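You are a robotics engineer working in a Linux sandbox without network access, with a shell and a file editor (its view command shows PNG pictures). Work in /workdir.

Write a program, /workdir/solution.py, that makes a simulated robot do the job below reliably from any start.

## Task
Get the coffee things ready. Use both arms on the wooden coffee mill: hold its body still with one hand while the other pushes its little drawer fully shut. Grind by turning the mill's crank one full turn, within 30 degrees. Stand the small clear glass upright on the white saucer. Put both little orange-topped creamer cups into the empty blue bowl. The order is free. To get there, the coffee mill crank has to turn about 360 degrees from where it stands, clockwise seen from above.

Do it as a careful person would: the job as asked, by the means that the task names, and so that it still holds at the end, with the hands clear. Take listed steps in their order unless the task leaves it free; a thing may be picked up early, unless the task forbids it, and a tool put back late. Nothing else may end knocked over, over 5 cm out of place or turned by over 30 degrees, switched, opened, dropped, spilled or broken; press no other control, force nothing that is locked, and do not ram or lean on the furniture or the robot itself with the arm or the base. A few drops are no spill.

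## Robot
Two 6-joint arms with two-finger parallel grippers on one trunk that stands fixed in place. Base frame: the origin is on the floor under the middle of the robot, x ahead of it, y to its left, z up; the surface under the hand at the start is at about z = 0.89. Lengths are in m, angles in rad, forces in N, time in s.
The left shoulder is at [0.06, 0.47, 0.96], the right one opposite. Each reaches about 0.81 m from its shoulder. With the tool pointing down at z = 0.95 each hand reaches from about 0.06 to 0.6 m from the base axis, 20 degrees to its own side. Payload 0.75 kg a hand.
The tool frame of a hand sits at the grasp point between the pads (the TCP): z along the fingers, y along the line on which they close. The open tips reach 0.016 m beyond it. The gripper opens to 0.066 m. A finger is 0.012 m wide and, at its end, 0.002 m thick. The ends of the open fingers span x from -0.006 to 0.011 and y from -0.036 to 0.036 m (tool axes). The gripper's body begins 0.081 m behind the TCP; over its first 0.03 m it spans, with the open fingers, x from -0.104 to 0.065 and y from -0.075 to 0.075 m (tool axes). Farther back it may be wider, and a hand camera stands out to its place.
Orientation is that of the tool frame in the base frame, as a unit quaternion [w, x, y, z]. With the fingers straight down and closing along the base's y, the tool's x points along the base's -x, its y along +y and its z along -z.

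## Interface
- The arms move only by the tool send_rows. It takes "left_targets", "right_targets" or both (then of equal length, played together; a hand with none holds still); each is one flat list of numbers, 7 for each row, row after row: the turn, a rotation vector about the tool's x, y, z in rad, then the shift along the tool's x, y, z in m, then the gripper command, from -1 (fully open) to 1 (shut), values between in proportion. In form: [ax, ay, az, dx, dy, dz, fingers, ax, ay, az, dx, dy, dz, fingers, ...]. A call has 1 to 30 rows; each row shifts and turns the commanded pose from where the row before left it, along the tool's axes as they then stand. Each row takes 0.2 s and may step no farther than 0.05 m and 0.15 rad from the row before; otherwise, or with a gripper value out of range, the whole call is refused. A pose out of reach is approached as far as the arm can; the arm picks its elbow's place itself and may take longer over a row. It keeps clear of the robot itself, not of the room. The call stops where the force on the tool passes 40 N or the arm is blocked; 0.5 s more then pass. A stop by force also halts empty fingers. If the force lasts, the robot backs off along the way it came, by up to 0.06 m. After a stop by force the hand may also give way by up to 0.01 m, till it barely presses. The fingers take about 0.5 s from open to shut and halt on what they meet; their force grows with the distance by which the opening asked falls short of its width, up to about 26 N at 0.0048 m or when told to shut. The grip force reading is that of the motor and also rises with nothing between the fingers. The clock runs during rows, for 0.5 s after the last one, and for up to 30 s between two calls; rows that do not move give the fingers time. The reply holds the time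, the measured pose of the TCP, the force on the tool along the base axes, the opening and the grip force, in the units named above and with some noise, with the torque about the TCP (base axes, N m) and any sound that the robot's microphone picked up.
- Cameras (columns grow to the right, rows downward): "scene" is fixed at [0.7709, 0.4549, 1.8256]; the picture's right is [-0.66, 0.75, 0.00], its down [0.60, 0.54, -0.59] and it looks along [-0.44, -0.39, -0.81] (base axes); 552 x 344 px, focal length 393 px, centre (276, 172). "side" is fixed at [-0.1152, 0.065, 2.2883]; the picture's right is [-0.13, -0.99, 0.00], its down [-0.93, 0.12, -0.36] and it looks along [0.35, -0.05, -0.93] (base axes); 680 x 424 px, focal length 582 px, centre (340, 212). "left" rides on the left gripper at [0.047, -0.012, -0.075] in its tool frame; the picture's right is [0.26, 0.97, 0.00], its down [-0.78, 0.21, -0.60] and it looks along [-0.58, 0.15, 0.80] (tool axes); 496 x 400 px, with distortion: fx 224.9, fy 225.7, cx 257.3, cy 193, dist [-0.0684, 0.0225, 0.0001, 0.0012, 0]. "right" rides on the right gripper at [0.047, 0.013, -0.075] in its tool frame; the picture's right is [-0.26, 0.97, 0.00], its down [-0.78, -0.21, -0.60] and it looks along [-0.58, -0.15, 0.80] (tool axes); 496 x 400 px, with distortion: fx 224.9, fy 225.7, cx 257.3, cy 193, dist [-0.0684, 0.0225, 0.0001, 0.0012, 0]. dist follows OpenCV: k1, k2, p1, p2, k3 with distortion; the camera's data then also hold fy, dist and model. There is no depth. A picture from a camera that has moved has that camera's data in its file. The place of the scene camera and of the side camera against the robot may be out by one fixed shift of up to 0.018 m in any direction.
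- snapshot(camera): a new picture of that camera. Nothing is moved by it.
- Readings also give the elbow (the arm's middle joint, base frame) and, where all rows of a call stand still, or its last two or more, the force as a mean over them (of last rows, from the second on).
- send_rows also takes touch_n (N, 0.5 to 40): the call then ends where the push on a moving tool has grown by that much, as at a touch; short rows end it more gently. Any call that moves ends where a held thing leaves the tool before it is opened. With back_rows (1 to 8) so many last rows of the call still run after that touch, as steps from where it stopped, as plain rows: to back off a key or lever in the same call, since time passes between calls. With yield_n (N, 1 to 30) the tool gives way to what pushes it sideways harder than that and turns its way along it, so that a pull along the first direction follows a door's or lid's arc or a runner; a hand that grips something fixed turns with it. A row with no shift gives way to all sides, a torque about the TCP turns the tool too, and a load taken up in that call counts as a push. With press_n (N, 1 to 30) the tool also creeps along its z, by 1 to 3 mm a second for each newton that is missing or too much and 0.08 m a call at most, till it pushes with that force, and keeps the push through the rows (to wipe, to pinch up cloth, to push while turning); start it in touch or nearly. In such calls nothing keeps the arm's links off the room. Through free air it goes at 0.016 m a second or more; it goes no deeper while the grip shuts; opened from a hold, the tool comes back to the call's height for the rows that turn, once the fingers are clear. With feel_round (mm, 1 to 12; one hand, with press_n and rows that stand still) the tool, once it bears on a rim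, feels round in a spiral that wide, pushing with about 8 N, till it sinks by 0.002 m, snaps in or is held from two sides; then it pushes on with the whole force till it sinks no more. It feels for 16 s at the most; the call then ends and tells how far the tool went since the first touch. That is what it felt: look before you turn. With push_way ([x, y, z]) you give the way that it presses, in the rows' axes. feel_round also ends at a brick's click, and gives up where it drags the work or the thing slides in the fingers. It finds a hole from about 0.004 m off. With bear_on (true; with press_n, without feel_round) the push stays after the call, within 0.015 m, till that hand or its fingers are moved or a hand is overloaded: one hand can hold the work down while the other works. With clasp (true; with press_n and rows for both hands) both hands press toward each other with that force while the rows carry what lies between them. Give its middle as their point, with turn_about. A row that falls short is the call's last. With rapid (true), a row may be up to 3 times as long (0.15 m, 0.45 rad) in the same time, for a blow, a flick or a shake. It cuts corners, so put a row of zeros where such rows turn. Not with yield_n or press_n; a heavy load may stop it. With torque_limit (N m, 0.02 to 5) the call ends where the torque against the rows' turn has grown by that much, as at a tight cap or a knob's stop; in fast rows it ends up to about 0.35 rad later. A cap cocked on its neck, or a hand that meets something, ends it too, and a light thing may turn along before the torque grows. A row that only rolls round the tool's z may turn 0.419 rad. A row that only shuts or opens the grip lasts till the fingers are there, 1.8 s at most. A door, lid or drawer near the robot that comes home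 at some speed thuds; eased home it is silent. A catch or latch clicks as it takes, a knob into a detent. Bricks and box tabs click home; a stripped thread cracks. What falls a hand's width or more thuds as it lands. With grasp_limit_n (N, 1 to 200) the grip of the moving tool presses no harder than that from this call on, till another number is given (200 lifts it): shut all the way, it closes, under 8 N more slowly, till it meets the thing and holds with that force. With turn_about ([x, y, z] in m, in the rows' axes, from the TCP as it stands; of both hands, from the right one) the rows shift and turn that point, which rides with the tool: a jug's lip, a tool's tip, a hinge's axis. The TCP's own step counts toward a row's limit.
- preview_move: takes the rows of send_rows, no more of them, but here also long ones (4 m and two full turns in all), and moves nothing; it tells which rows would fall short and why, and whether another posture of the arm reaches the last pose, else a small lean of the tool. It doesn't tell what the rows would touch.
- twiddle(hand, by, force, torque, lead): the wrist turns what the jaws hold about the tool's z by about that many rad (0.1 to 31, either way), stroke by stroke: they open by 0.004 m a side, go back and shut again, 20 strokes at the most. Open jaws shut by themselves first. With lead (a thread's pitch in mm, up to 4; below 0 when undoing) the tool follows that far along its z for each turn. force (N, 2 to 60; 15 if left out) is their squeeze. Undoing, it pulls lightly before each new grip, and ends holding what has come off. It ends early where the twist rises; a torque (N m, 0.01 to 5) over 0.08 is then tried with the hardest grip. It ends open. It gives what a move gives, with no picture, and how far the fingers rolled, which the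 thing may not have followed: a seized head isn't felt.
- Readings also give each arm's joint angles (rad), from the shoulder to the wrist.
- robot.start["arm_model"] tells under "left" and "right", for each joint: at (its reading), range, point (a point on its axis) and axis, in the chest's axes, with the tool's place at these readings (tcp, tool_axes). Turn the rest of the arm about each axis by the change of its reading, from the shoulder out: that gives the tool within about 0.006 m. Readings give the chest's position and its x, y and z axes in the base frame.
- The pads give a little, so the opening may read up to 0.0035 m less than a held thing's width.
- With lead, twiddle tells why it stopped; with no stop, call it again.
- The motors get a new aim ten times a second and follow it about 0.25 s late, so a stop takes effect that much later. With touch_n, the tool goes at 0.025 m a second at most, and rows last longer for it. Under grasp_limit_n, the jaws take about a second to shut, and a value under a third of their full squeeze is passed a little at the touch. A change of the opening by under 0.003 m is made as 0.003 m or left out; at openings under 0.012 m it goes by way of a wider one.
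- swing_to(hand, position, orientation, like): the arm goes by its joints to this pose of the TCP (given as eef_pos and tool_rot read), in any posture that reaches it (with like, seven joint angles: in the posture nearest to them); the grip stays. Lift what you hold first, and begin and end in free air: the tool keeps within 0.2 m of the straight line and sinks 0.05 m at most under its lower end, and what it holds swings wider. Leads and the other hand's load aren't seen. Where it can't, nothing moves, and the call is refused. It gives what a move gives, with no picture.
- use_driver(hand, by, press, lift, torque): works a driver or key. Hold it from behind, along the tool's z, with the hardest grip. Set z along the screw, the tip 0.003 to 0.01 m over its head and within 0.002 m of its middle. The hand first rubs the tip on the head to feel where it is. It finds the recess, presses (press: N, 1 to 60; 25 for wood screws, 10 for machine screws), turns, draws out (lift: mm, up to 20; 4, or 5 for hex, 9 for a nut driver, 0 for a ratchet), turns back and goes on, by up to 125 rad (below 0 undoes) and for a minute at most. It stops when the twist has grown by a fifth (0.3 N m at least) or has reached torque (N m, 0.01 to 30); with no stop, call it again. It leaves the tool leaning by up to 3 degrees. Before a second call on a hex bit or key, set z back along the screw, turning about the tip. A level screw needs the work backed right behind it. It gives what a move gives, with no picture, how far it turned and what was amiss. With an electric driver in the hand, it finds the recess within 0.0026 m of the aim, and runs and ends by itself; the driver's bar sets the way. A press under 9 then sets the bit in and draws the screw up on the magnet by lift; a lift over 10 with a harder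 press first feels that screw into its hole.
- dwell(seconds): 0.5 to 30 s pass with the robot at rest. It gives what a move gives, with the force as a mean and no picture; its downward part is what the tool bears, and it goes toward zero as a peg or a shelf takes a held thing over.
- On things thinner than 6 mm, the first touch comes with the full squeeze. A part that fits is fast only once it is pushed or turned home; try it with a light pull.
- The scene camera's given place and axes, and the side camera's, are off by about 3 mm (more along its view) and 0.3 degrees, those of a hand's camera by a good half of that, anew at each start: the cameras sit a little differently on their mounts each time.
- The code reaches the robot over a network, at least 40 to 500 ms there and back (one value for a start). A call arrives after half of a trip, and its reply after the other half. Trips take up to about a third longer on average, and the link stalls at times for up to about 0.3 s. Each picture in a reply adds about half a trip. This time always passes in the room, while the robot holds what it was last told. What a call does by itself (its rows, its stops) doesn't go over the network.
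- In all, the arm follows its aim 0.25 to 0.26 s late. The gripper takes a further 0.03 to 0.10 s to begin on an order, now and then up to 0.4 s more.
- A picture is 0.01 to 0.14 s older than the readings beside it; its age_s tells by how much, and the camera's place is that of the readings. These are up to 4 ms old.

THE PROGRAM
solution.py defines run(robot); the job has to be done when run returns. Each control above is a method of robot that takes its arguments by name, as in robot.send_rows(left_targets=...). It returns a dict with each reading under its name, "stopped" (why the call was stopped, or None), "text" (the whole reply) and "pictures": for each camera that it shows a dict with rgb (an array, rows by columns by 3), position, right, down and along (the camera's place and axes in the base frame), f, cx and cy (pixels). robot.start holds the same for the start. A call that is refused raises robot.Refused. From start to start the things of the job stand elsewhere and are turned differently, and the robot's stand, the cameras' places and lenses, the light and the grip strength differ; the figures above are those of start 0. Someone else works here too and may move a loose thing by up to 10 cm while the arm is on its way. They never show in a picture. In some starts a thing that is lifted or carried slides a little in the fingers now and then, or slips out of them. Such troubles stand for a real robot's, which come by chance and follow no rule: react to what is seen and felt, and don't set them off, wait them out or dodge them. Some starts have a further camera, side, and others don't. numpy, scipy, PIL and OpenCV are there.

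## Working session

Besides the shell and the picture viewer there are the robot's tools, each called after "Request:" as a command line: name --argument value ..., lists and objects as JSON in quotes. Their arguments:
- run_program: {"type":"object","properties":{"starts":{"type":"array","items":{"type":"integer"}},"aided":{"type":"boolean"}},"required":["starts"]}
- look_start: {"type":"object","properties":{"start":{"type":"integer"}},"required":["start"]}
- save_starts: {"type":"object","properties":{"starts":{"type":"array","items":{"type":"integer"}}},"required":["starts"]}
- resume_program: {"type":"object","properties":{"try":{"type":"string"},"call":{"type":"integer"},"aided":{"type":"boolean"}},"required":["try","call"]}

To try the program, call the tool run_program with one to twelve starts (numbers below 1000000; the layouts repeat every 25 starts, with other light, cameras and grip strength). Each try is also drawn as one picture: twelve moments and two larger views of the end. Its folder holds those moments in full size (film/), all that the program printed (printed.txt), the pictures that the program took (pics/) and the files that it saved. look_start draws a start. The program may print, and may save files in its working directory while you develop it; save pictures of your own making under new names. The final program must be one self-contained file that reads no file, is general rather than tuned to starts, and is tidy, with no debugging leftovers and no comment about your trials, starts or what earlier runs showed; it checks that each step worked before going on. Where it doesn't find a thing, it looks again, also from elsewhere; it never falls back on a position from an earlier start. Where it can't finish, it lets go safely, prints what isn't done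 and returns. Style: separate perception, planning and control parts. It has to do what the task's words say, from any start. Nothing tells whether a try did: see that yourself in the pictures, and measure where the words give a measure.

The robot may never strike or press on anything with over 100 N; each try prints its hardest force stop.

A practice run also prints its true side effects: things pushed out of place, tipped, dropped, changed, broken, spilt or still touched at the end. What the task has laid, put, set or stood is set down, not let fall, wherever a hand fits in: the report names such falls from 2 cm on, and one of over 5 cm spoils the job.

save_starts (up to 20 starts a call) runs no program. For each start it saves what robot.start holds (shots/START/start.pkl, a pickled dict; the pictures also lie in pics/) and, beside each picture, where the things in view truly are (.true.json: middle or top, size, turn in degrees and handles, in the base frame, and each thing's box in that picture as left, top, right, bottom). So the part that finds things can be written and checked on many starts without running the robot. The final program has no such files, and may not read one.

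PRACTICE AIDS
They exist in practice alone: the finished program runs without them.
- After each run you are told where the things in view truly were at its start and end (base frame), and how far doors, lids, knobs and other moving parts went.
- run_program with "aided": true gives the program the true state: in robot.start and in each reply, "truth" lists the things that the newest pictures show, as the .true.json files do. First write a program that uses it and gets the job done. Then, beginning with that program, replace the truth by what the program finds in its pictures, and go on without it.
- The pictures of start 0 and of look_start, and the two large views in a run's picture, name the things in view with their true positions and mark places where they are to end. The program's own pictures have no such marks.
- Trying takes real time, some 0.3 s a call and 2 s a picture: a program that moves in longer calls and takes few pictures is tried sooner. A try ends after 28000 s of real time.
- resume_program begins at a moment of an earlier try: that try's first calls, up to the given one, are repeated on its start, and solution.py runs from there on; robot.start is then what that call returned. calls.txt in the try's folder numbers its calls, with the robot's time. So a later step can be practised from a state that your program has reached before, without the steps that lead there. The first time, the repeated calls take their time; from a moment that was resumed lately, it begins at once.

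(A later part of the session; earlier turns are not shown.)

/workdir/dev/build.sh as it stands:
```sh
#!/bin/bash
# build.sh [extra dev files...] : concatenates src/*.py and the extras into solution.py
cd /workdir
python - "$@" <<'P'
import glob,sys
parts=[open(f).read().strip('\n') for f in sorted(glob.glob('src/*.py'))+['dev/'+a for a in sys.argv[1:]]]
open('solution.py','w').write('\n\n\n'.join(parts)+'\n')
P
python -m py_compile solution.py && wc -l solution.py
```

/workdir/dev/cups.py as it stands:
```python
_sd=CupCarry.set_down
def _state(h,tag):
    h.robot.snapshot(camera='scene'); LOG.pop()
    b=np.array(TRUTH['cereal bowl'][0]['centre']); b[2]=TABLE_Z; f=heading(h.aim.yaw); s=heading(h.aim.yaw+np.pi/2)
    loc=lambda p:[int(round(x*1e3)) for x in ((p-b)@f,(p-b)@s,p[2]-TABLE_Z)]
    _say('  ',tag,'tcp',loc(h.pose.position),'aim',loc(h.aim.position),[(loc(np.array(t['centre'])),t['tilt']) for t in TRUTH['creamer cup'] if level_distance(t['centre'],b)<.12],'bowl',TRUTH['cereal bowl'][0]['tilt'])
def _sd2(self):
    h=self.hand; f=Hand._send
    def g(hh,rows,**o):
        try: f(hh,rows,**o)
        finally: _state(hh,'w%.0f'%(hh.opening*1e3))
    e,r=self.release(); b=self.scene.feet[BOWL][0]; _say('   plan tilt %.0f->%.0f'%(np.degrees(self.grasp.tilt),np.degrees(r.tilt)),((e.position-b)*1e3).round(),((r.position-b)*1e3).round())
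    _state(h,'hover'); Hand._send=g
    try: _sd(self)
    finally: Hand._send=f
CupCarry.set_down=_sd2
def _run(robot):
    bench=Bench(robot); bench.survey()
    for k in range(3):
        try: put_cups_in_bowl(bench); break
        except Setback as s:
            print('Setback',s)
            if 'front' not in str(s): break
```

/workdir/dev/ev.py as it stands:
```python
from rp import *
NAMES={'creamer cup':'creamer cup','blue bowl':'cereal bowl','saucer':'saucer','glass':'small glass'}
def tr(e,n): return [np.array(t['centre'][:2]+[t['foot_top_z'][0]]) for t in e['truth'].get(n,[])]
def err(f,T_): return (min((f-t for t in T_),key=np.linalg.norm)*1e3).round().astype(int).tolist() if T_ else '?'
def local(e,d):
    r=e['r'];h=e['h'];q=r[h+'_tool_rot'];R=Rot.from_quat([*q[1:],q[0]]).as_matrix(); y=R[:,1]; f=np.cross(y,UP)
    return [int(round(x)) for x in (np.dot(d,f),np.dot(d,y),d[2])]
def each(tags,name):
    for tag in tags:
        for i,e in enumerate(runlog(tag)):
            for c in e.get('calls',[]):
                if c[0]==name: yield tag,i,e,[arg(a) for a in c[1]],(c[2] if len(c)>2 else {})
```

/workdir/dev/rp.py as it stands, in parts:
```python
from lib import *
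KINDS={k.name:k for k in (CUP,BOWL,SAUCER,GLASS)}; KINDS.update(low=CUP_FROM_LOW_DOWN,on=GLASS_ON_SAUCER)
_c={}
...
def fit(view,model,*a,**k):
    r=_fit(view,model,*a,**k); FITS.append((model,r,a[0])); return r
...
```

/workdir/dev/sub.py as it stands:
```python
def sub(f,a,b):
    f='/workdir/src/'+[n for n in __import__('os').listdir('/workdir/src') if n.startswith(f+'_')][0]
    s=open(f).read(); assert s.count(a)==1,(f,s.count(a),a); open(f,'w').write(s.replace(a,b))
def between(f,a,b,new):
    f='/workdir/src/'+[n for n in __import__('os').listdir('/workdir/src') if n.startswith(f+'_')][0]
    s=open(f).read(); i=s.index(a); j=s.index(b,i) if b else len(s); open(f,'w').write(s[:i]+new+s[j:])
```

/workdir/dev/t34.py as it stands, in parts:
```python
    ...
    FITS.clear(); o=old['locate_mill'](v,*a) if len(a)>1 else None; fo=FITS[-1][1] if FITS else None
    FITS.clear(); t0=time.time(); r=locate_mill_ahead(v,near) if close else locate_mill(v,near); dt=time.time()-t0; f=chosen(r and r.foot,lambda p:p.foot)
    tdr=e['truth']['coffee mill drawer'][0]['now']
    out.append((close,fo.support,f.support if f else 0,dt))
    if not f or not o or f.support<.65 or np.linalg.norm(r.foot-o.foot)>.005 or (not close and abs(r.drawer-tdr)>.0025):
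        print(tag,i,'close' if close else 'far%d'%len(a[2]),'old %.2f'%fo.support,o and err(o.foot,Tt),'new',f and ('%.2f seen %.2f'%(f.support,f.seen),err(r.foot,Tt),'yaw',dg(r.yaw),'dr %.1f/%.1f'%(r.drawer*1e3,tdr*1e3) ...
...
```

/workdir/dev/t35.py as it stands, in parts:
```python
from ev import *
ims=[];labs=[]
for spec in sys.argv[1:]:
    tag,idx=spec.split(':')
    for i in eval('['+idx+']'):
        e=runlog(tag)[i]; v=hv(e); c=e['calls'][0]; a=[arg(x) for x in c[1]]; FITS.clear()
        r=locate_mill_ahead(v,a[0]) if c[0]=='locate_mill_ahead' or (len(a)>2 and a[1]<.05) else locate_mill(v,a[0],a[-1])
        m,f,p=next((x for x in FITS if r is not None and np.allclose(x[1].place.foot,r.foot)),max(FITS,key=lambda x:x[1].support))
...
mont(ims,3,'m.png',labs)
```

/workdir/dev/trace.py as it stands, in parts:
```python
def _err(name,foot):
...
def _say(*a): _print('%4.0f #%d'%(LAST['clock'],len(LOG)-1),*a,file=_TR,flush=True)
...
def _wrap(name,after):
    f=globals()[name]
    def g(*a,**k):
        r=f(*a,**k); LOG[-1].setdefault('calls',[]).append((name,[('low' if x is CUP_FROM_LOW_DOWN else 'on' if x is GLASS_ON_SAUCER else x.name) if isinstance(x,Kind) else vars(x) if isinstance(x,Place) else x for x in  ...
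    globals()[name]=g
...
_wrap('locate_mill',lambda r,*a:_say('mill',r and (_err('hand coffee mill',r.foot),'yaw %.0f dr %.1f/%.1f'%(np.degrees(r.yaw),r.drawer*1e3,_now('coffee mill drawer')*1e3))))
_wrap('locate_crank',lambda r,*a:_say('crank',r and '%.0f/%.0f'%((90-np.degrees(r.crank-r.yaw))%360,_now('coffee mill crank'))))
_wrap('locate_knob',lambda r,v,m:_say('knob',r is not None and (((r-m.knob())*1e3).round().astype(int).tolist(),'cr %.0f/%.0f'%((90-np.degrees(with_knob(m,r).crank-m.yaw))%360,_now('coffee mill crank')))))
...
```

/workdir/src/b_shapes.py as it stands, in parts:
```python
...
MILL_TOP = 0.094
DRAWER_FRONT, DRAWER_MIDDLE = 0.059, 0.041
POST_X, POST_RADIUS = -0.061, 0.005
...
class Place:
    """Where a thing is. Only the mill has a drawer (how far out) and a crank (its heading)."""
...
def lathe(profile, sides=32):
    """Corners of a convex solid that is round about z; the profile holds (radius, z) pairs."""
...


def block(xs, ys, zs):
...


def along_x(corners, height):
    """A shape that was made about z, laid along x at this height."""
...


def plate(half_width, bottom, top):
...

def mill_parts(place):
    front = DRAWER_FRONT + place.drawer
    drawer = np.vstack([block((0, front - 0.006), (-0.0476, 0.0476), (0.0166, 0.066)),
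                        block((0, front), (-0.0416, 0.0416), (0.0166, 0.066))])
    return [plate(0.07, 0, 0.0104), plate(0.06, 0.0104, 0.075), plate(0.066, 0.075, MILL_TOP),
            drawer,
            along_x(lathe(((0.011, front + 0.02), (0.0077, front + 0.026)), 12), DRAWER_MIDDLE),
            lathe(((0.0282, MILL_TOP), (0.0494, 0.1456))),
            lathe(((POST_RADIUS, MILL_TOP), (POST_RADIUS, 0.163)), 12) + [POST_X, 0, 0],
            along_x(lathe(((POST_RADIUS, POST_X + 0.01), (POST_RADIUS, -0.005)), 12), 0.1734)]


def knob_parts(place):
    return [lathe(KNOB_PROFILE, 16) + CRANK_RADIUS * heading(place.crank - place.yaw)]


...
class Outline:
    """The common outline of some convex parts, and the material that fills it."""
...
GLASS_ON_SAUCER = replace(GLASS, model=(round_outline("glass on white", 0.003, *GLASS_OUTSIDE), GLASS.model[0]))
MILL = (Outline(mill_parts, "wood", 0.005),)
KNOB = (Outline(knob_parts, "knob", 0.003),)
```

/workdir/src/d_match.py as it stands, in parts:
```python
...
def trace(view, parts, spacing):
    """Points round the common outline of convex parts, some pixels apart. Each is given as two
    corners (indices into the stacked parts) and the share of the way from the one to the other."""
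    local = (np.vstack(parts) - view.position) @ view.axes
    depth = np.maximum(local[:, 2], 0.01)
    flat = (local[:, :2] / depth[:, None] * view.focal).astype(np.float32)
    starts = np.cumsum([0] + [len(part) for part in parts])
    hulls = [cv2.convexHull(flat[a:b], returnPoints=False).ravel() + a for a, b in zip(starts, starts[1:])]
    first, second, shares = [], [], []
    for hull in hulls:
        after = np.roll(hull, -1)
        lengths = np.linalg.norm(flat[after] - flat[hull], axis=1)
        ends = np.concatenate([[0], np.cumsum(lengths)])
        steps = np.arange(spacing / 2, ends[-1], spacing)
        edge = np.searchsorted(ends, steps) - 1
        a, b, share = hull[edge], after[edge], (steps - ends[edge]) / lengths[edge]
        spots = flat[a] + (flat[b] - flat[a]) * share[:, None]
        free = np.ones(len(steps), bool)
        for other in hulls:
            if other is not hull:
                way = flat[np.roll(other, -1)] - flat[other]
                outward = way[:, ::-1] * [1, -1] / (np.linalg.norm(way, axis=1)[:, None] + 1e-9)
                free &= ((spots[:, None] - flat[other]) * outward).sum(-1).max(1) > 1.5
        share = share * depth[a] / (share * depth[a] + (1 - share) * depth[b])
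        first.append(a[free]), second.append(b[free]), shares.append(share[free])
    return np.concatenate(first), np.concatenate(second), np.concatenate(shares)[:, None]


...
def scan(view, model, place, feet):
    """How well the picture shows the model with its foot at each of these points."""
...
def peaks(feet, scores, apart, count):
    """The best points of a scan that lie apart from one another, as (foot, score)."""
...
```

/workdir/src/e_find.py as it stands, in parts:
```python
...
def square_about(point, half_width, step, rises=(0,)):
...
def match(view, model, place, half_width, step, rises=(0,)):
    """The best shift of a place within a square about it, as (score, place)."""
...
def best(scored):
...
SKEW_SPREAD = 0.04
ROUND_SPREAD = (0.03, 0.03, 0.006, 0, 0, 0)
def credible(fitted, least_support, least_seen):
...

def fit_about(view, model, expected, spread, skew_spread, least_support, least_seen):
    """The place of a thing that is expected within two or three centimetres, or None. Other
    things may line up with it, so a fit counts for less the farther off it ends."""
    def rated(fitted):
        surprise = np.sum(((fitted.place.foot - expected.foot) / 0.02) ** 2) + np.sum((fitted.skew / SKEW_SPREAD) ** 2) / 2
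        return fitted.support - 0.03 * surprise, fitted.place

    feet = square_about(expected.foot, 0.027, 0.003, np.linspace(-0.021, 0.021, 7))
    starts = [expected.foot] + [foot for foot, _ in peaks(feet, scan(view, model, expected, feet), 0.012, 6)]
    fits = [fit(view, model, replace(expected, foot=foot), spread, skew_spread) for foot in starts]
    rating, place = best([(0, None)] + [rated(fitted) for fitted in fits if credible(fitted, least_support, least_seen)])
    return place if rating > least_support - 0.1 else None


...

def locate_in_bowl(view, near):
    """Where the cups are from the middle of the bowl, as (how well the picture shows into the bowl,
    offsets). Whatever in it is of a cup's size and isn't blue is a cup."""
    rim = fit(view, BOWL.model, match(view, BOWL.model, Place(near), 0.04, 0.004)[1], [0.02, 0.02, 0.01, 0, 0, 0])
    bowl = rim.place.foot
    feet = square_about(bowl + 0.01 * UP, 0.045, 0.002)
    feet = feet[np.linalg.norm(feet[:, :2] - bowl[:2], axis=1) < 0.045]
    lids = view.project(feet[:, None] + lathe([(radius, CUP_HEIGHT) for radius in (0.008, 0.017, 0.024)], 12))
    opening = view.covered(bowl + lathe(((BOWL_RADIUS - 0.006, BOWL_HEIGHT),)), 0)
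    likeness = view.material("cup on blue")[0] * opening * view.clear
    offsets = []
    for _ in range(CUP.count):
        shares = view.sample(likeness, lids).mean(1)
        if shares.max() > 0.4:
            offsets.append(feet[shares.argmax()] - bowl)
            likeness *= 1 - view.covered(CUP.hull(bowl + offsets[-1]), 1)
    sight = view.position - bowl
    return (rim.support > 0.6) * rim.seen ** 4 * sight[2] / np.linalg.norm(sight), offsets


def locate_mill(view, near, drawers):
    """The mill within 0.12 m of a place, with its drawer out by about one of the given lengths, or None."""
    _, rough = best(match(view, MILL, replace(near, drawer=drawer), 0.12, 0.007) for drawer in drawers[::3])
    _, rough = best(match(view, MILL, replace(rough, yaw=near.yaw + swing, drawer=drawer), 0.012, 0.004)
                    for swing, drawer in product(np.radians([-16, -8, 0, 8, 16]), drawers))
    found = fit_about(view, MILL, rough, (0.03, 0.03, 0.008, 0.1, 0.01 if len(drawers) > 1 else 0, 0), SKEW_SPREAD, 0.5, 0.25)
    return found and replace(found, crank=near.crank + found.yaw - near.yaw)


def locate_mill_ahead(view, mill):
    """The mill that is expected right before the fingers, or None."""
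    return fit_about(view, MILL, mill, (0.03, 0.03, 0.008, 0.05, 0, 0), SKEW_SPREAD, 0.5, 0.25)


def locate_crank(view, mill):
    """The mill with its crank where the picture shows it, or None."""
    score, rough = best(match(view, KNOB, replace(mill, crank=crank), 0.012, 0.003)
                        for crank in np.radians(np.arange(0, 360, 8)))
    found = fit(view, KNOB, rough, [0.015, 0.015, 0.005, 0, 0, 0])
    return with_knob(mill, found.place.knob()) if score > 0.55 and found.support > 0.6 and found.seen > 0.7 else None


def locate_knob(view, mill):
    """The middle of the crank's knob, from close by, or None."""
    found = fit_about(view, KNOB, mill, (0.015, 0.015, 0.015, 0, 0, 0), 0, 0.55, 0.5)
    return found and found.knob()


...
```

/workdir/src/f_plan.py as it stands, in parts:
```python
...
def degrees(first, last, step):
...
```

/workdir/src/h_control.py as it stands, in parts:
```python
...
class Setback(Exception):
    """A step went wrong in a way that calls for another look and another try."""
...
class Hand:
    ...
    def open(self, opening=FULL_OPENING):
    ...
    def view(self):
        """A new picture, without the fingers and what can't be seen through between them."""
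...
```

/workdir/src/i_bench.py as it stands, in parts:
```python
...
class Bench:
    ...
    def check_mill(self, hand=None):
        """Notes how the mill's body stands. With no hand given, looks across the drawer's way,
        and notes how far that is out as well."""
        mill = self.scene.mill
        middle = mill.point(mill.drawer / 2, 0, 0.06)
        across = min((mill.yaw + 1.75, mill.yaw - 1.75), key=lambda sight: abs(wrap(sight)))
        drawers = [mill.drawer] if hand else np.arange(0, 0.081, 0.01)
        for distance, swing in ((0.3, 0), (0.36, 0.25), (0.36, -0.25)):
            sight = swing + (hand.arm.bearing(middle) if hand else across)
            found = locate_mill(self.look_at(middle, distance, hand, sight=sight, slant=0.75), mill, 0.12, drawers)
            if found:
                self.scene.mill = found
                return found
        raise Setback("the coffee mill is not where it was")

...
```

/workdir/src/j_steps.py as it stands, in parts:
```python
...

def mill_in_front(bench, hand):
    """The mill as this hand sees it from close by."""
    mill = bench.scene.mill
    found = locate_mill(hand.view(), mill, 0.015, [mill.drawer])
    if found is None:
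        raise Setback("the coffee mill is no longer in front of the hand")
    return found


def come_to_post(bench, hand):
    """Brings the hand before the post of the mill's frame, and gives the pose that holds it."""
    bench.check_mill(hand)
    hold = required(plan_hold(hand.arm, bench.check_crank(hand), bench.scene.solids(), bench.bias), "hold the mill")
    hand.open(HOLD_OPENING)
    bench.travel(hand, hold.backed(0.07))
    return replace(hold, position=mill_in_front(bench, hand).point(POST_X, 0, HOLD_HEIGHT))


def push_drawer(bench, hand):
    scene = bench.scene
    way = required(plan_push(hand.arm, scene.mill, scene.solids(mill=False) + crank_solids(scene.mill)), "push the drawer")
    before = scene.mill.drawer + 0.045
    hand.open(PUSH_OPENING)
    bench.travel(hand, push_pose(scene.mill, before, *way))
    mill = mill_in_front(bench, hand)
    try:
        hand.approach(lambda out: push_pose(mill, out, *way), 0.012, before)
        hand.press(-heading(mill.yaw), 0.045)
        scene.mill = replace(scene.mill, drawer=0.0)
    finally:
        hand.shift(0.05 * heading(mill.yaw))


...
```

View /workdir/dev/m.png

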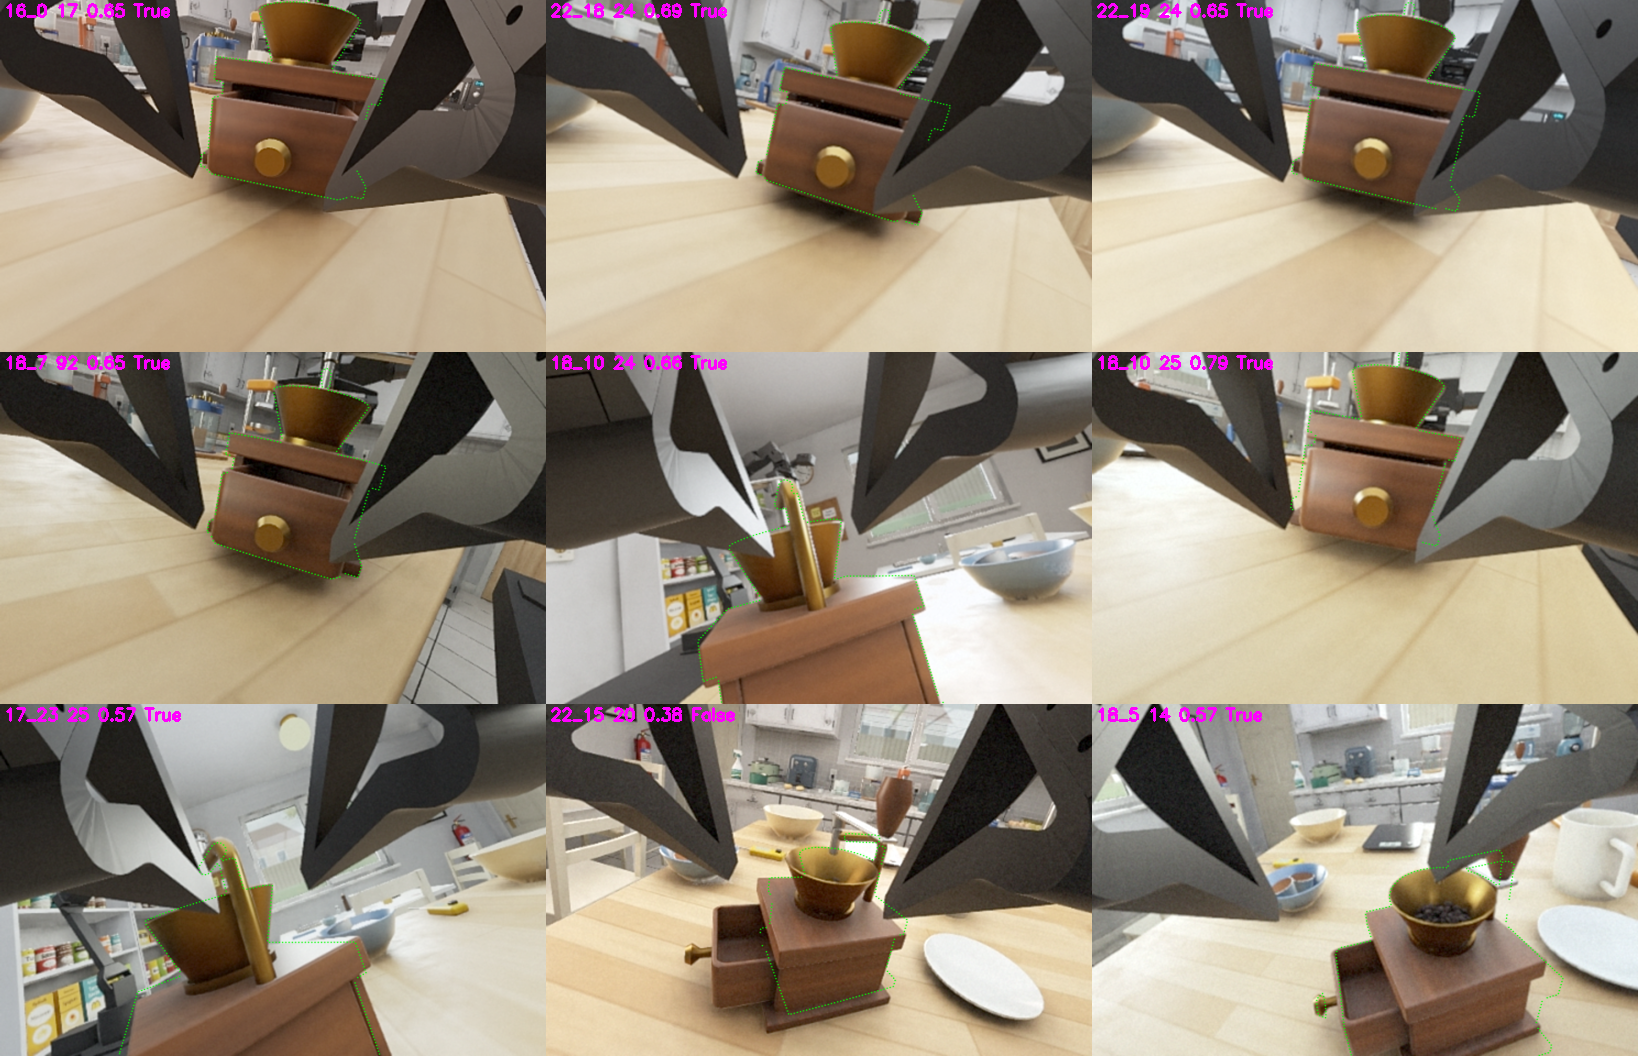

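```bash
cd /workdir/dev; python - <<'E'
from sub import *
between('b','def mill_parts(place):','def knob_parts','''def drawer_knob_parts(place):
    front = DRAWER_FRONT + place.drawer
    return [along_x(lathe(((0.011, front + 0.02), (0.0077, front + 0.026)), 16), DRAWER_MIDDLE)]


def post_parts(place):
    return [lathe(((POST_RADIUS, MILL_TOP), (POST_RADIUS, 0.163)), 12) + [POST_X, 0, 0]]


def mill_parts(place):
    front = DRAWER_FRONT + place.drawer
    drawer = np.vstack([block((0, front - 0.006), (-0.0476, 0.0476), (0.0166, 0.066)),
                        block((0, front), (-0.0416, 0.0416), (0.0166, 0.066))])
    hopper = lathe(((0.0282, MILL_TOP), (0.0494, 0.1456)))
    bridge = along_x(lathe(((POST_RADIUS, POST_X + 0.01), (POST_RADIUS, -0.005)), 12), 0.1734)
    return [plate(0.07, 0, 0.0104), plate(0.06, 0.0104, 0.075), plate(0.066, 0.075, MILL_TOP),
            drawer, hopper, bridge, *drawer_knob_parts(place), *post_parts(place)]


''')
sub('b','''KNOB = (Outline''','''MILL_FROM_FRONT = MILL + (Outline(drawer_knob_parts, "anything", 0.002),)
MILL_FROM_BEHIND = MILL + (Outline(post_parts, "anything", 0.002),)
KNOB = (Outline''')
sub('d','.sum(-1).max(1) > 1.5','.sum(-1).max(1) > -0.2')
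between('e','def fit_about(','def locate_in_bowl','''def fit_about(view, model, guesses, spread, least_support, least_seen=0.5, skew_spread=SKEW_SPREAD):
    """The place of a thing that is within two or three centimetres of one of these places, or None.
    Other things may line up with it, so a fit counts for less the farther off it ends."""
    rated = [(least_support - 0.1, None)]
    for guess in guesses:
        feet = square_about(guess.foot, 0.027, 0.003, np.linspace(-0.021, 0.021, 7))
        for foot, _ in [(guess.foot, 0)] + peaks(feet, scan(view, model, guess, feet), 0.012, 6):
            fitted = fit(view, model, replace(guess, foot=foot), spread, skew_spread)
            surprise = np.sum(((fitted.place.foot - guess.foot) / 0.02) ** 2) + np.sum((fitted.skew / SKEW_SPREAD) ** 2) / 2
            if credible(fitted, least_support, least_seen):
                rated.append((fitted.support - 0.03 * surprise, fitted.place))
    return best(rated)[1]


def locate_ahead(view, kind, near):
    """The foot of a thing that is expected right before the fingers, or None."""
    found = fit_about(view, kind.model, [Place(near)], ROUND_SPREAD, kind.support)
    return found and found.foot


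''')
between('e','def locate_mill(','def locate_crank','''def locate_mill(view, near, drawers):
    """The mill within 0.12 m of a place, with its drawer out by about one of the given lengths, or None."""
    def rough(drawer):
        _, place = match(view, MILL, replace(near, drawer=drawer), 0.12, 0.007)
        return best(match(view, MILL, replace(place, yaw=near.yaw + swing), 0.012, 0.004)
                    for swing in np.radians([-16, -8, 0, 8, 16]))[1]

    spread = (0.03, 0.03, 0.008, 0.1, 0.01 if len(drawers) > 1 else 0, 0)
    found = fit_about(view, MILL, map(rough, drawers), spread, 0.68)
    return found and replace(found, crank=near.crank + found.yaw - near.yaw)


def locate_mill_ahead(view, model, mill):
    """The mill that is expected right before the fingers, or None."""
    return fit_about(view, model, [mill], (0.03, 0.03, 0.008, 0.05, 0, 0), 0.5, least_seen=0.25)


''')
sub('e','fit_about(view, KNOB, mill, (0.015, 0.015, 0.015, 0, 0, 0), 0, 0.55, 0.5)','fit_about(view, KNOB, [mill], (0.015, 0.015, 0.015, 0, 0, 0), 0.55, skew_spread=0)')
sub('i','np.arange(0, 0.081, 0.01)','np.arange(0, 0.076, 0.015)')
sub('i','sight=sight, slant=0.75), mill, 0.12, drawers)','sight=sight, slant=0.75), mill, drawers)')
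sub('i','sight = swing + (hand','sight = swing + self.bias / 2 + (hand')
between('j','def mill_in_front','def come_to_post','''def mill_in_front(bench, hand, model):
    """The mill as this hand sees it from close by."""
    found = locate_mill_ahead(hand.view(), model, bench.scene.mill)
    if found is None:
        raise Setback("the coffee mill is no longer in front of the hand")
    return found


''')
sub('j','mill_in_front(bench, hand).point','mill_in_front(bench, hand, MILL_FROM_BEHIND).point')
sub('j','mill = mill_in_front(bench, hand)','mill = mill_in_front(bench, hand, MILL_FROM_FRONT)')
s=open('trace.py').read()
s=s.replace("_wrap('locate_crank'","_wrap('locate_mill_ahead',lambda r,*a:_say('mill ahead',r and (_err('hand coffee mill',r.foot),'yaw %.0f'%np.degrees(r.yaw))))\n_wrap('locate_crank'")
s=s.replace("else vars(x) if","else 'front' if x is MILL_FROM_FRONT else 'behind' if x is MILL_FROM_BEHIND else vars(x) if")
s=s.replace("if isinstance(x,Kind) else 'front'","if isinstance(x,Kind) else 'front'")
open('trace.py','w').write(s)
s=open('rp.py').read().replace("on=GLASS_ON_SAUCER)","on=GLASS_ON_SAUCER,front=MILL_FROM_FRONT,behind=MILL_FROM_BEHIND)"); open('rp.py','w').write(s)
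s=open('t34.py').read()
s=s.replace("r=locate_mill_ahead(v,near) if close else locate_mill(v,near)","r=locate_mill_ahead(v,MILL_FROM_FRONT if e['h']=='left' else MILL_FROM_BEHIND,near) if close else locate_mill(v,near,a[2] if len(a[2])==1 else np.arange(0,.076,.015))")
s=s.replace("(not close and abs","(not close and len(a[2])>1 and abs")
open('t34.py','w').write(s)
s=open('t35.py').read()
s=s.replace("locate_mill_ahead(v,a[0]) if","locate_mill_ahead(v,MILL_FROM_FRONT if e['h']=='left' else MILL_FROM_BEHIND,a[0] if isinstance(a[0],Place) else a[1]) if").replace("locate_mill(v,a[0],a[-1])","locate_mill(v,a[0],a[-1] if len(a[-1])==1 else np.arange(0,.076,.015))")
open('t35.py','w').write(s)
E
grep -n "isinstance(x,Kind)" trace.py
export OMP_NUM_THREADS=1 OPENBLAS_NUM_THREADS=1; (python t34.py mill 0 > o0.txt 2>&1 &  python t34.py mill 1 > o1.txt 2>&1; wait); cat o0.txt o1.txt | cut -c1-150
```

```text
12:        r=f(*a,**k); LOG[-1].setdefault('calls',[]).append((name,[('low' if x is CUP_FROM_LOW_DOWN else 'on' if x is GLASS_ON_SAUCER else x.name) if isinstance(x,Kind) else 'front' if x is MILL_FROM_FRONT else 'behind' if x is MILL_FROM_BEHIND else vars(x) if isinstance(x,Place) else x for x in a[1:]],k)); after(r,*a,**k); return r
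016_0 16 close old 0.66 [9, -2, -2] new ('0.73 seen 0.53', [5, -1, 3], 'yaw', 119.1, 'dr 59.3/60.0', 'sk', 1.4)
016_0 29 far1 old 0.96 [0, 5, 8] new ('0.98 seen 0.83', [-3, 2, 4], 'yaw', 120.3, 'dr -1.3/0.0', 'sk', 2.2)
016_6 20 far9 old 0.84 [4, -2, -1] new ('0.84 seen 0.80', [-1, -4, -8], 'yaw', 118.5, 'dr 59.5/60.0', 'sk', 1.2)
017_11 32 close old 0.59 None new ('0.70 seen 0.26', [-21, 30, -22], 'yaw', 123.6, 'dr 59.2/60.0', 'sk', 2.8)
017_11 36 close old 0.65 [10, -4, 5] new ('0.67 seen 0.47', [5, -4, 8], 'yaw', 119.3, 'dr 58.9/60.0', 'sk', 2.9)
017_11 37 close old 0.75 None new None
017_11 42 close old 0.38 None new None
017_11 47 close old 0.75 None new None
017_11 54 far1 old 0.85 None new None
018_1 18 close old 0.66 [-2, -9, -1] new ('0.68 seen 0.74', [2, -10, 3], 'yaw', 120.5, 'dr 58.4/60.0', 'sk', 1.1)
018_1 19 far9 old 0.86 [11, 1, 2] new ('0.88 seen 0.80', [12, 0, 2], 'yaw', 120.2, 'dr -3.4/1.7', 'sk', 2.0)
018_11 82 close old 0.71 [10, -3, 5] new ('0.71 seen 0.51', [5, -3, 8], 'yaw', 119.6, 'dr 58.9/60.0', 'sk', 3.0)
018_11 84 far9 old 0.86 [1, 6, 1] new ('0.87 seen 0.76', [1, 6, 1], 'yaw', 123.7, 'dr -2.7/0.0', 'sk', 0.5)
018_2 18 close old 0.75 [-17, -15, -4] new ('0.66 seen 0.68', [-6, -14, -1], 'yaw', 119.1, 'dr 59.0/60.0', 'sk', 2.1)
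018_5 14 far9 old 0.57 [-14, -20, -2] new ('0.82 seen 0.70', [11, -13, -8], 'yaw', 120.2, 'dr 56.2/60.0', 'sk', 4.0)
018_5 17 close old 0.38 None new ('0.77 seen 0.68', [0, -4, 9], 'yaw', 121.5, 'dr 49.5/60.0', 'sk', 2.4)
018_5 22 close old 0.63 [-1, 4, -3] new ('0.67 seen 0.72', [6, 0, -3], 'yaw', 120.2, 'dr 57.4/60.0', 'sk', 1.6)
022_14 27 far9 old 0.37 None new ('0.91 seen 0.72', [11, 3, -5], 'yaw', 123.1, 'dr 58.6/60.0', 'sk', 5.6)
022_14 31 close old 0.51 [0, 35, 4] new ('0.78 seen 0.70', [16, 18, 6], 'yaw', 123.5, 'dr 58.4/60.0', 'sk', 2.5)
022_18 24 close old 0.67 [-15, -9, -6] new ('0.72 seen 0.72', [-9, -6, -2], 'yaw', 117.7, 'dr 59.0/60.0', 'sk', 3.7)
022_21 23 close old 0.67 [10, 1, 14] new ('0.66 seen 0.56', [6, 0, 16], 'yaw', 118.2, 'dr 59.4/60.0', 'sk', 3.9)
022_21 24 close old 0.72 [-18, -12, -8] new ('0.75 seen 0.75', [-10, -11, -12], 'yaw', 117.8, 'dr 59.4/60.0', 'sk', 4.2)
022_41 20 far9 old 0.43 None new ('0.83 seen 0.82', [-5, 18, 13], 'yaw', 123.2, 'dr 58.4/60.0', 'sk', 3.8)
022_41 21 far9 old 0.91 [4, 5, 7] new ('0.91 seen 0.80', [8, 7, 10], 'yaw', 120.6, 'dr 59.0/60.0', 'sk', 3.3)
022_41 24 close old 0.29 None new ('0.82 seen 0.54', [-8, 3, -13], 'yaw', 121.3, 'dr 59.2/60.0', 'sk', 5.4)
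022_41 28 close old 0.28 None new ('0.82 seen 0.53', [-9, 3, -13], 'yaw', 121.3, 'dr 54.7/60.0', 'sk', 5.4)
022_41 32 close old 0.44 None new ('0.84 seen 0.54', [-9, 3, -13], 'yaw', 121.2, 'dr 59.7/60.0', 'sk', 5.5)
022_41 36 close old 0.46 None new ('0.83 seen 0.54', [-9, 3, -13], 'yaw', 121.3, 'dr 59.7/60.0', 'sk', 5.5)
022_41 40 close old 0.40 None new ('0.84 seen 0.54', [-9, 3, -13], 'yaw', 121.3, 'dr 59.6/60.0', 'sk', 5.3)
022_41 44 close old 0.25 None new ('0.84 seen 0.54', [-9, 3, -13], 'yaw', 121.3, 'dr 59.7/60.0', 'sk', 5.5)
0 [[0.3738 0.807  0.8538 0.8916]
 [0.     0.8269 0.8733 0.8977]
 [0.5914 0.5989 0.6543 0.6885]] 100
1 [[0.2476 0.2878 0.5737 0.6762]
 [0.     0.     0.6878 0.7404]
 [0.299  0.3358 0.4362 0.4578]] 36
017_23 25 close old 0.62 [-10, -2, -6] new ('0.65 seen 0.42', [-12, -2, -2], 'yaw', 122.6, 'dr 58.9/60.0', 'sk', 5.8)
017_23 26 close old 0.73 [13, 19, -6] new ('0.67 seen 0.74', [20, 13, -19], 'yaw', 123.6, 'dr 58.9/60.0', 'sk', 3.3)
017_7 28 close old 0.77 [4, 22, -15] new ('0.80 seen 0.44', [15, -2, -12], 'yaw', 120.8, 'dr 60.1/60.0', 'sk', 1.8)
018_10 24 close old 0.63 [1, 6, 1] new ('0.64 seen 0.59', [1, 6, 1], 'yaw', 119.1, 'dr 59.0/60.0', 'sk', 0.6)
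018_10 25 close old 0.46 None new ('0.61 seen 0.70', [0, 3, 1], 'yaw', 121.3, 'dr 59.0/60.0', 'sk', 2.2)
018_10 26 far9 old 0.80 [3, 4, 1] new ('0.83 seen 0.82', [3, 3, 0], 'yaw', 120.3, 'dr -4.8/0.0', 'sk', 0.6)
018_13 18 close old 0.66 [-15, -12, -8] new ('0.67 seen 0.72', [-11, -11, -5], 'yaw', 115.8, 'dr 59.4/60.0', 'sk', 2.9)
018_23 81 close old 0.52 [26, 1, -5] new ('0.78 seen 0.66', [14, 18, -2], 'yaw', 121.4, 'dr 58.8/60.0', 'sk', 4.8)
018_7 92 close old 0.66 [-6, -6, -9] new ('0.65 seen 0.80', [2, -2, -6], 'yaw', 119.9, 'dr 59.8/60.0', 'sk', 3.2)
022_15 21 far9 old 0.55 [30, -6, 7] new ('0.81 seen 1.00', [6, -12, 11], 'yaw', 118.7, 'dr 59.1/60.0', 'sk', 3.4)
022_15 22 far1 old 0.65 [8, -2, -1] new None
022_15 24 close old 0.63 [0, 9, 7] new ('0.69 seen 0.52', [3, 9, 2], 'yaw', 116.9, 'dr 71.6/60.0', 'sk', 3.5)
022_15 25 close old 0.48 None new ('0.73 seen 0.69', [-13, -17, -4], 'yaw', 118.3, 'dr 71.6/60.0', 'sk', 3.8)
022_24 24 close old 0.69 [-9, -17, -3] new ('0.55 seen 0.70', [4, -15, -3], 'yaw', 119.5, 'dr 58.8/60.0', 'sk', 2.2)
0 [[0.5451 0.7915 0.85   0.892 ]
 [0.     0.8113 0.859  0.9031]
 [0.5859 0.6148 0.6656 0.7025]] 69
1 [[0.4604 0.4846 0.6337 0.6977]
 [0.5531 0.6195 0.6697 0.7263]
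 [0.3718 0.4018 0.4256 0.4551]] 25
```

```bash
cd /workdir/dev; python t35.py 22_24:24 18_10:25 17_23:26 18_2:18 22_21:23,24 17_11:32,37,47
```

```text
(no output)
```

View /workdir/dev/m.png

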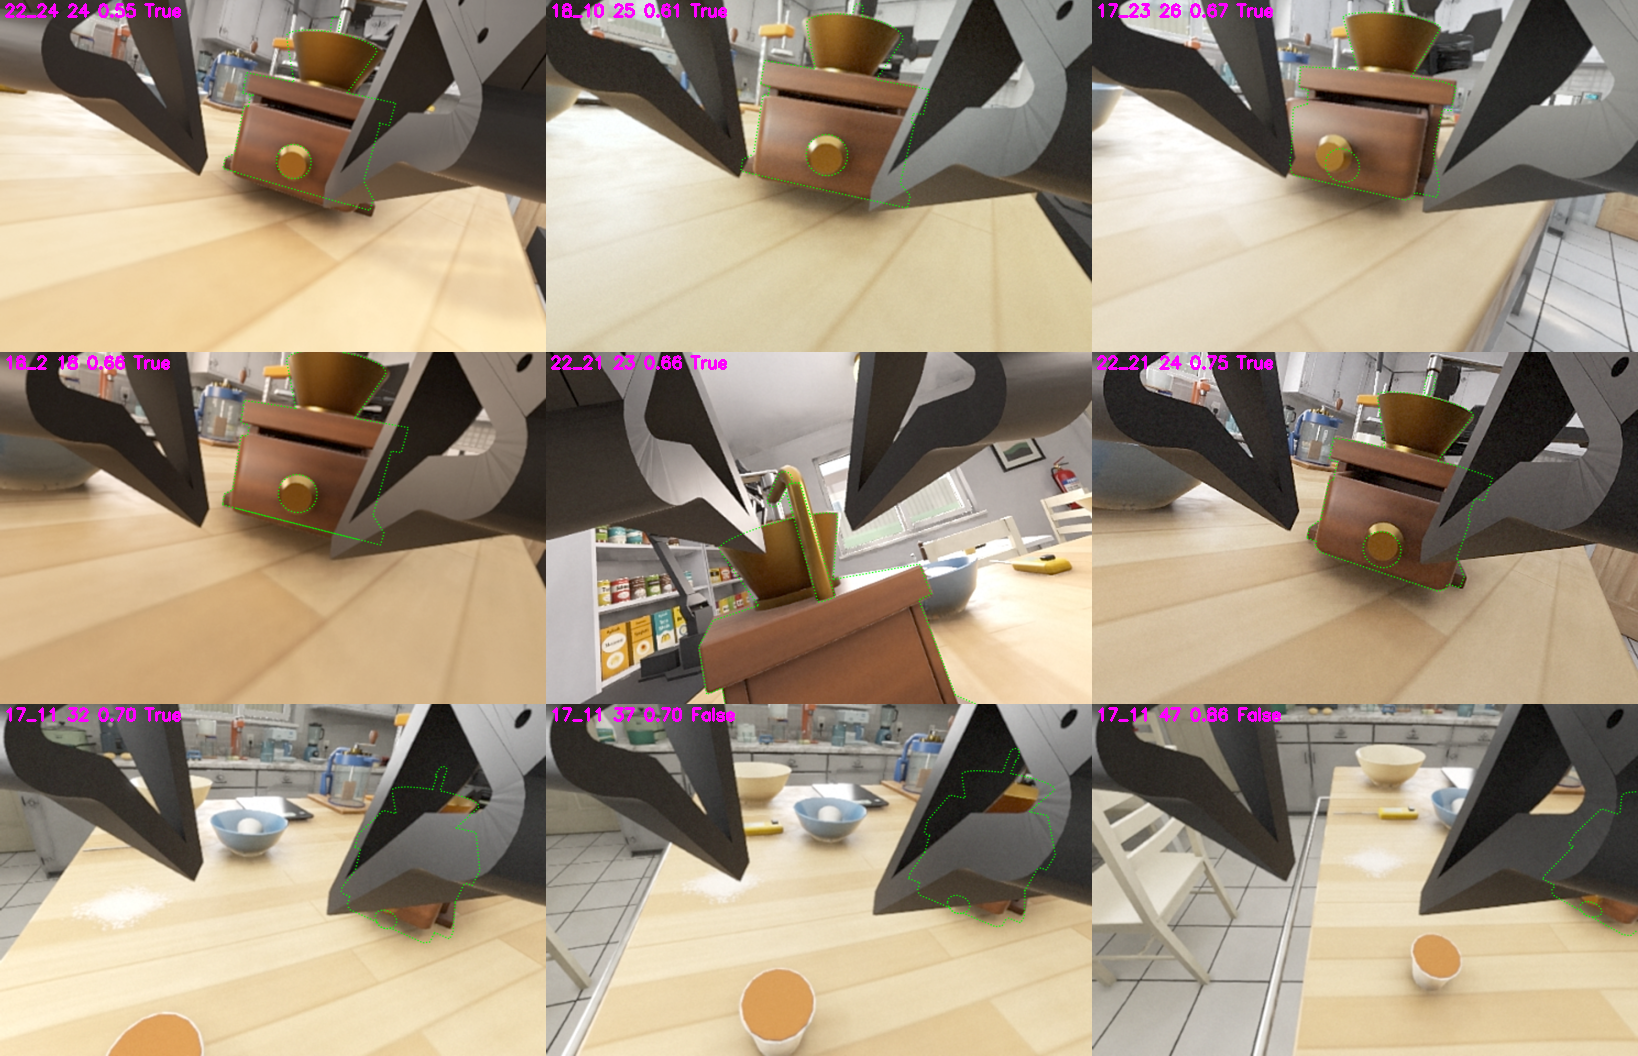

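```bash
cd /workdir/dev; python - <<'E'
from sub import *
sub('e','(0.03, 0.03, 0.008, 0.05, 0, 0), 0.5, least_seen=0.25)','(0.03, 0.03, 0.008, 0.05, 0, 0), 0.45, least_seen=0.3)')
E
cd ..; dev/build.sh hook.py trace.py cups.py
```

```text
1921 solution.py
```

Request:
run_program --starts '[14,19,0,1]' --aided true

```text
start 14: the program ran to its end; ended at 81 s after 79 calls; force stops 0; side effects: none; picture: runs/023_start14/film.png
truly, at the start (base frame, m): hand coffee mill middle [0.49, 0.0, 0.981], turned -150.0 degrees; coffee mill drawer middle [0.456, 0.059, 0.924], slid to 0.06 (shut 0.0, open 0.08); coffee mill crank middle [0.44, -0.029, 1.103], turned to -0.0 degrees (shut 0.0, open 360.0); small glass middle [0.437, -0.313, 0.935], turned 94.0 degrees; saucer middle [0.556, -0.283, 0.902], turned 3.0 degrees; creamer cup middle [0.403, 0.166, 0.911], turned -73.0 degrees; cereal bowl middle [0.562, 0.23, 0.92], turned 40.0 degrees; creamer cup middle [0.336, 0.315, 0.911], turned -123.0 degrees; basting brush middle [0.565, -0.486, 0.897], turned 90.0 degrees; oil dish middle [0.565, -0.66, 0.908], turned 90.0 degrees
truly, at the end (base frame, m): hand coffee mill middle [0.49, 0.0, 0.981], turned -150.0 degrees; coffee mill drawer middle [0.456, 0.059, 0.924], slid to 0.06 (shut 0.0, open 0.08); coffee mill crank middle [0.44, -0.029, 1.103], turned to -0.0 degrees (shut 0.0, open 360.0); small glass middle [0.437, -0.313, 0.935], turned 94.0 degrees; saucer middle [0.556, -0.283, 0.902], turned 3.0 degrees; creamer cup middle [0.526, 0.244, 0.949], turned -58.0 degrees; cereal bowl middle [0.559, 0.233, 0.92], turned 48.0 degrees; creamer cup middle [0.574, 0.231, 0.917], turned -108.0 degrees; basting brush middle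 [0.565, -0.486, 0.897], turned 90.0 degrees; oil dish middle [0.565, -0.66, 0.908], turned 90.0 degrees
truly, parts that move: coffee mill drawer slides from 0 (shut) to 80 (open) mm: 60 at the start, 60 to 60 on the way, 60 at the end; coffee mill crank turns from 0 (shut) to 360 (open) degrees: -0 at the start, -0 to -0 on the way, -0 at the end; thermometer button slides from 0 (shut) to 4 (open) mm: -0 at the start, -0 to -0 on the way, -0 at the end; kitchen scale tare button slides from 0 (shut) to 2 (open) mm: -0 at the start, -0 to -0 on the way, -0 at the end

start 19: the program ran to its end; ended at 88 s after 85 calls; force stops 0; side effects: none; picture: runs/023_start19/film.png
truly, at the start (base frame, m): hand coffee mill middle [0.5, 0.018, 0.981], turned -150.0 degrees; coffee mill drawer middle [0.466, 0.077, 0.924], slid to 0.06 (shut 0.0, open 0.08); coffee mill crank middle [0.45, -0.011, 1.103], turned to -0.0 degrees (shut 0.0, open 360.0); small glass middle [0.476, -0.272, 0.935], turned 160.0 degrees; saucer middle [0.6, -0.182, 0.902], turned -90.0 degrees; creamer cup middle [0.554, 0.4, 0.911], turned 60.0 degrees; cereal bowl middle [0.622, 0.245, 0.92], turned -140.0 degrees; creamer cup middle [0.443, 0.394, 0.911], turned -166.0 degrees; basting brush middle [0.615, -0.536, 0.897], turned 90.0 degrees
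truly, at the end (base frame, m): hand coffee mill middle [0.5, 0.018, 0.981], turned -150.0 degrees; coffee mill drawer middle [0.466, 0.077, 0.924], slid to 0.06 (shut 0.0, open 0.08); coffee mill crank middle [0.45, -0.011, 1.103], turned to -0.0 degrees (shut 0.0, open 360.0); small glass middle [0.476, -0.272, 0.935], turned 160.0 degrees; saucer middle [0.6, -0.182, 0.902], turned -90.0 degrees; creamer cup middle [0.636, 0.241, 0.917], turned 47.0 degrees; cereal bowl middle [0.622, 0.246, 0.92], turned -137.0 degrees; creamer cup middle [0.587, 0.26, 0.95], turned -160.0 degrees; basting brush middle [0.615, -0.536, 0.897], turned 90.0 degrees
truly, parts that move: coffee mill drawer slides from 0 (shut) to 80 (open) mm: 60 at the start, 60 to 60 on the way, 60 at the end; coffee mill crank turns from 0 (shut) to 360 (open) degrees: -0 at the start, -0 to -0 on the way, -0 at the end; thermometer button slides from 0 (shut) to 4 (open) mm: -0 at the start, -0 to -0 on the way, -0 at the end; kitchen scale tare button slides from 0 (shut) to 2 (open) mm: -0 at the start, -0 to -0 on the way, -0 at the end

start 0: the program ran to its end; ended at 126 s after 84 calls; force stops 0; side effects: none; picture: runs/023_start0/film.png
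truly, at the start (base frame, m): hand coffee mill middle [0.45, -0.005, 0.981], turned -150.0 degrees; coffee mill drawer middle [0.416, 0.054, 0.924], slid to 0.06 (shut 0.0, open 0.08); coffee mill crank middle [0.4, -0.034, 1.103], turned to -0.0 degrees (shut 0.0, open 360.0); small glass middle [0.381, -0.38, 0.935], turned 81.0 degrees; saucer middle [0.502, -0.236, 0.902], turned -28.0 degrees; creamer cup middle [0.408, 0.245, 0.911], turned 146.0 degrees; cereal bowl middle [0.596, 0.251, 0.92], turned -22.0 degrees; creamer cup middle [0.337, 0.357, 0.911], turned -107.0 degrees; basting brush middle [0.565, -0.586, 0.897], turned 90.0 degrees
truly, at the end (base frame, m): hand coffee mill middle [0.45, -0.005, 0.981], turned -150.0 degrees; coffee mill drawer middle [0.416, 0.054, 0.924], slid to 0.06 (shut 0.0, open 0.08); coffee mill crank middle [0.4, -0.034, 1.103], turned to -0.0 degrees (shut 0.0, open 360.0); small glass middle [0.381, -0.38, 0.935], turned 81.0 degrees; saucer middle [0.502, -0.236, 0.902], turned -28.0 degrees; creamer cup middle [0.576, 0.26, 0.924], turned 157.0 degrees; cereal bowl middle [0.595, 0.251, 0.92], turned -24.0 degrees; creamer cup middle [0.615, 0.242, 0.921], turned -107.0 degrees; basting brush middle [0.565, -0.586, 0.897], turned 90.0 degrees
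truly, parts that move: coffee mill drawer slides from 0 (shut) to 80 (open) mm: 60 at the start, 60 to 60 on the way, 60 at the end; coffee mill crank turns from 0 (shut) to 360 (open) degrees: -0 at the start, -0 to -0 on the way, -0 at the end; thermometer button slides from 0 (shut) to 4 (open) mm: -0 at the start, -0 to -0 on the way, -0 at the end; kitchen scale tare button slides from 0 (shut) to 2 (open) mm: -0 at the start, -0 to -0 on the way, -0 at the end

start 1: the program ran to its end; ended at 107 s after 83 calls; force stops 0; side effects: none; picture: runs/023_start1/film.png
truly, at the start (base frame, m): hand coffee mill middle [0.45, -0.105, 0.981], turned -150.0 degrees; coffee mill drawer middle [0.416, -0.046, 0.924], slid to 0.06 (shut 0.0, open 0.08); coffee mill crank middle [0.4, -0.134, 1.103], turned to -0.0 degrees (shut 0.0, open 360.0); small glass middle [0.318, -0.31, 0.935], turned -58.0 degrees; saucer middle [0.516, -0.325, 0.902], turned -93.0 degrees; creamer cup middle [0.349, 0.271, 0.911], turned -141.0 degrees; cereal bowl middle [0.566, 0.15, 0.92], turned 144.0 degrees; creamer cup middle [0.289, 0.098, 0.911], turned -152.0 degrees; basting brush middle [0.565, -0.536, 0.897], turned 90.0 degrees; coffee mill hopper middle [0.45, -0.105, 1.011], turned 90.0 degrees; oil dish middle [0.565, -0.71, 0.908], turned 90.0 degrees
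truly, at the end (base frame, m): hand coffee mill middle [0.45, -0.105, 0.981], turned -150.0 degrees; coffee mill drawer middle [0.416, -0.046, 0.924], slid to 0.06 (shut 0.0, open 0.08); coffee mill crank middle [0.4, -0.134, 1.103], turned to -0.0 degrees (shut 0.0, open 360.0); small glass middle [0.318, -0.31, 0.935], turned -58.0 degrees; saucer middle [0.516, -0.325, 0.902], turned -93.0 degrees; creamer cup middle [0.547, 0.163, 0.924], turned -141.0 degrees; cereal bowl middle [0.565, 0.153, 0.92], turned 150.0 degrees; creamer cup middle [0.586, 0.143, 0.922], turned -119.0 degrees; basting brush middle [0.565, -0.536, 0.897], turned 90.0 degrees; coffee mill hopper middle [0.45, -0.105, 1.011], turned 90.0 degrees; oil dish middle [0.565, -0.71, 0.908], turned 90.0 degrees
truly, parts that move: coffee mill drawer slides from 0 (shut) to 80 (open) mm: 60 at the start, 60 to 60 on the way, 60 at the end; coffee mill crank turns from 0 (shut) to 360 (open) degrees: -0 at the start, -0 to -0 on the way, -0 at the end; thermometer button slides from 0 (shut) to 4 (open) mm: -0 at the start, -0 to -0 on the way, -0 at the end; kitchen scale tare button slides from 0 (shut) to 2 (open) mm: -0 at the start, -0 to -0 on the way, -0 at the end
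```

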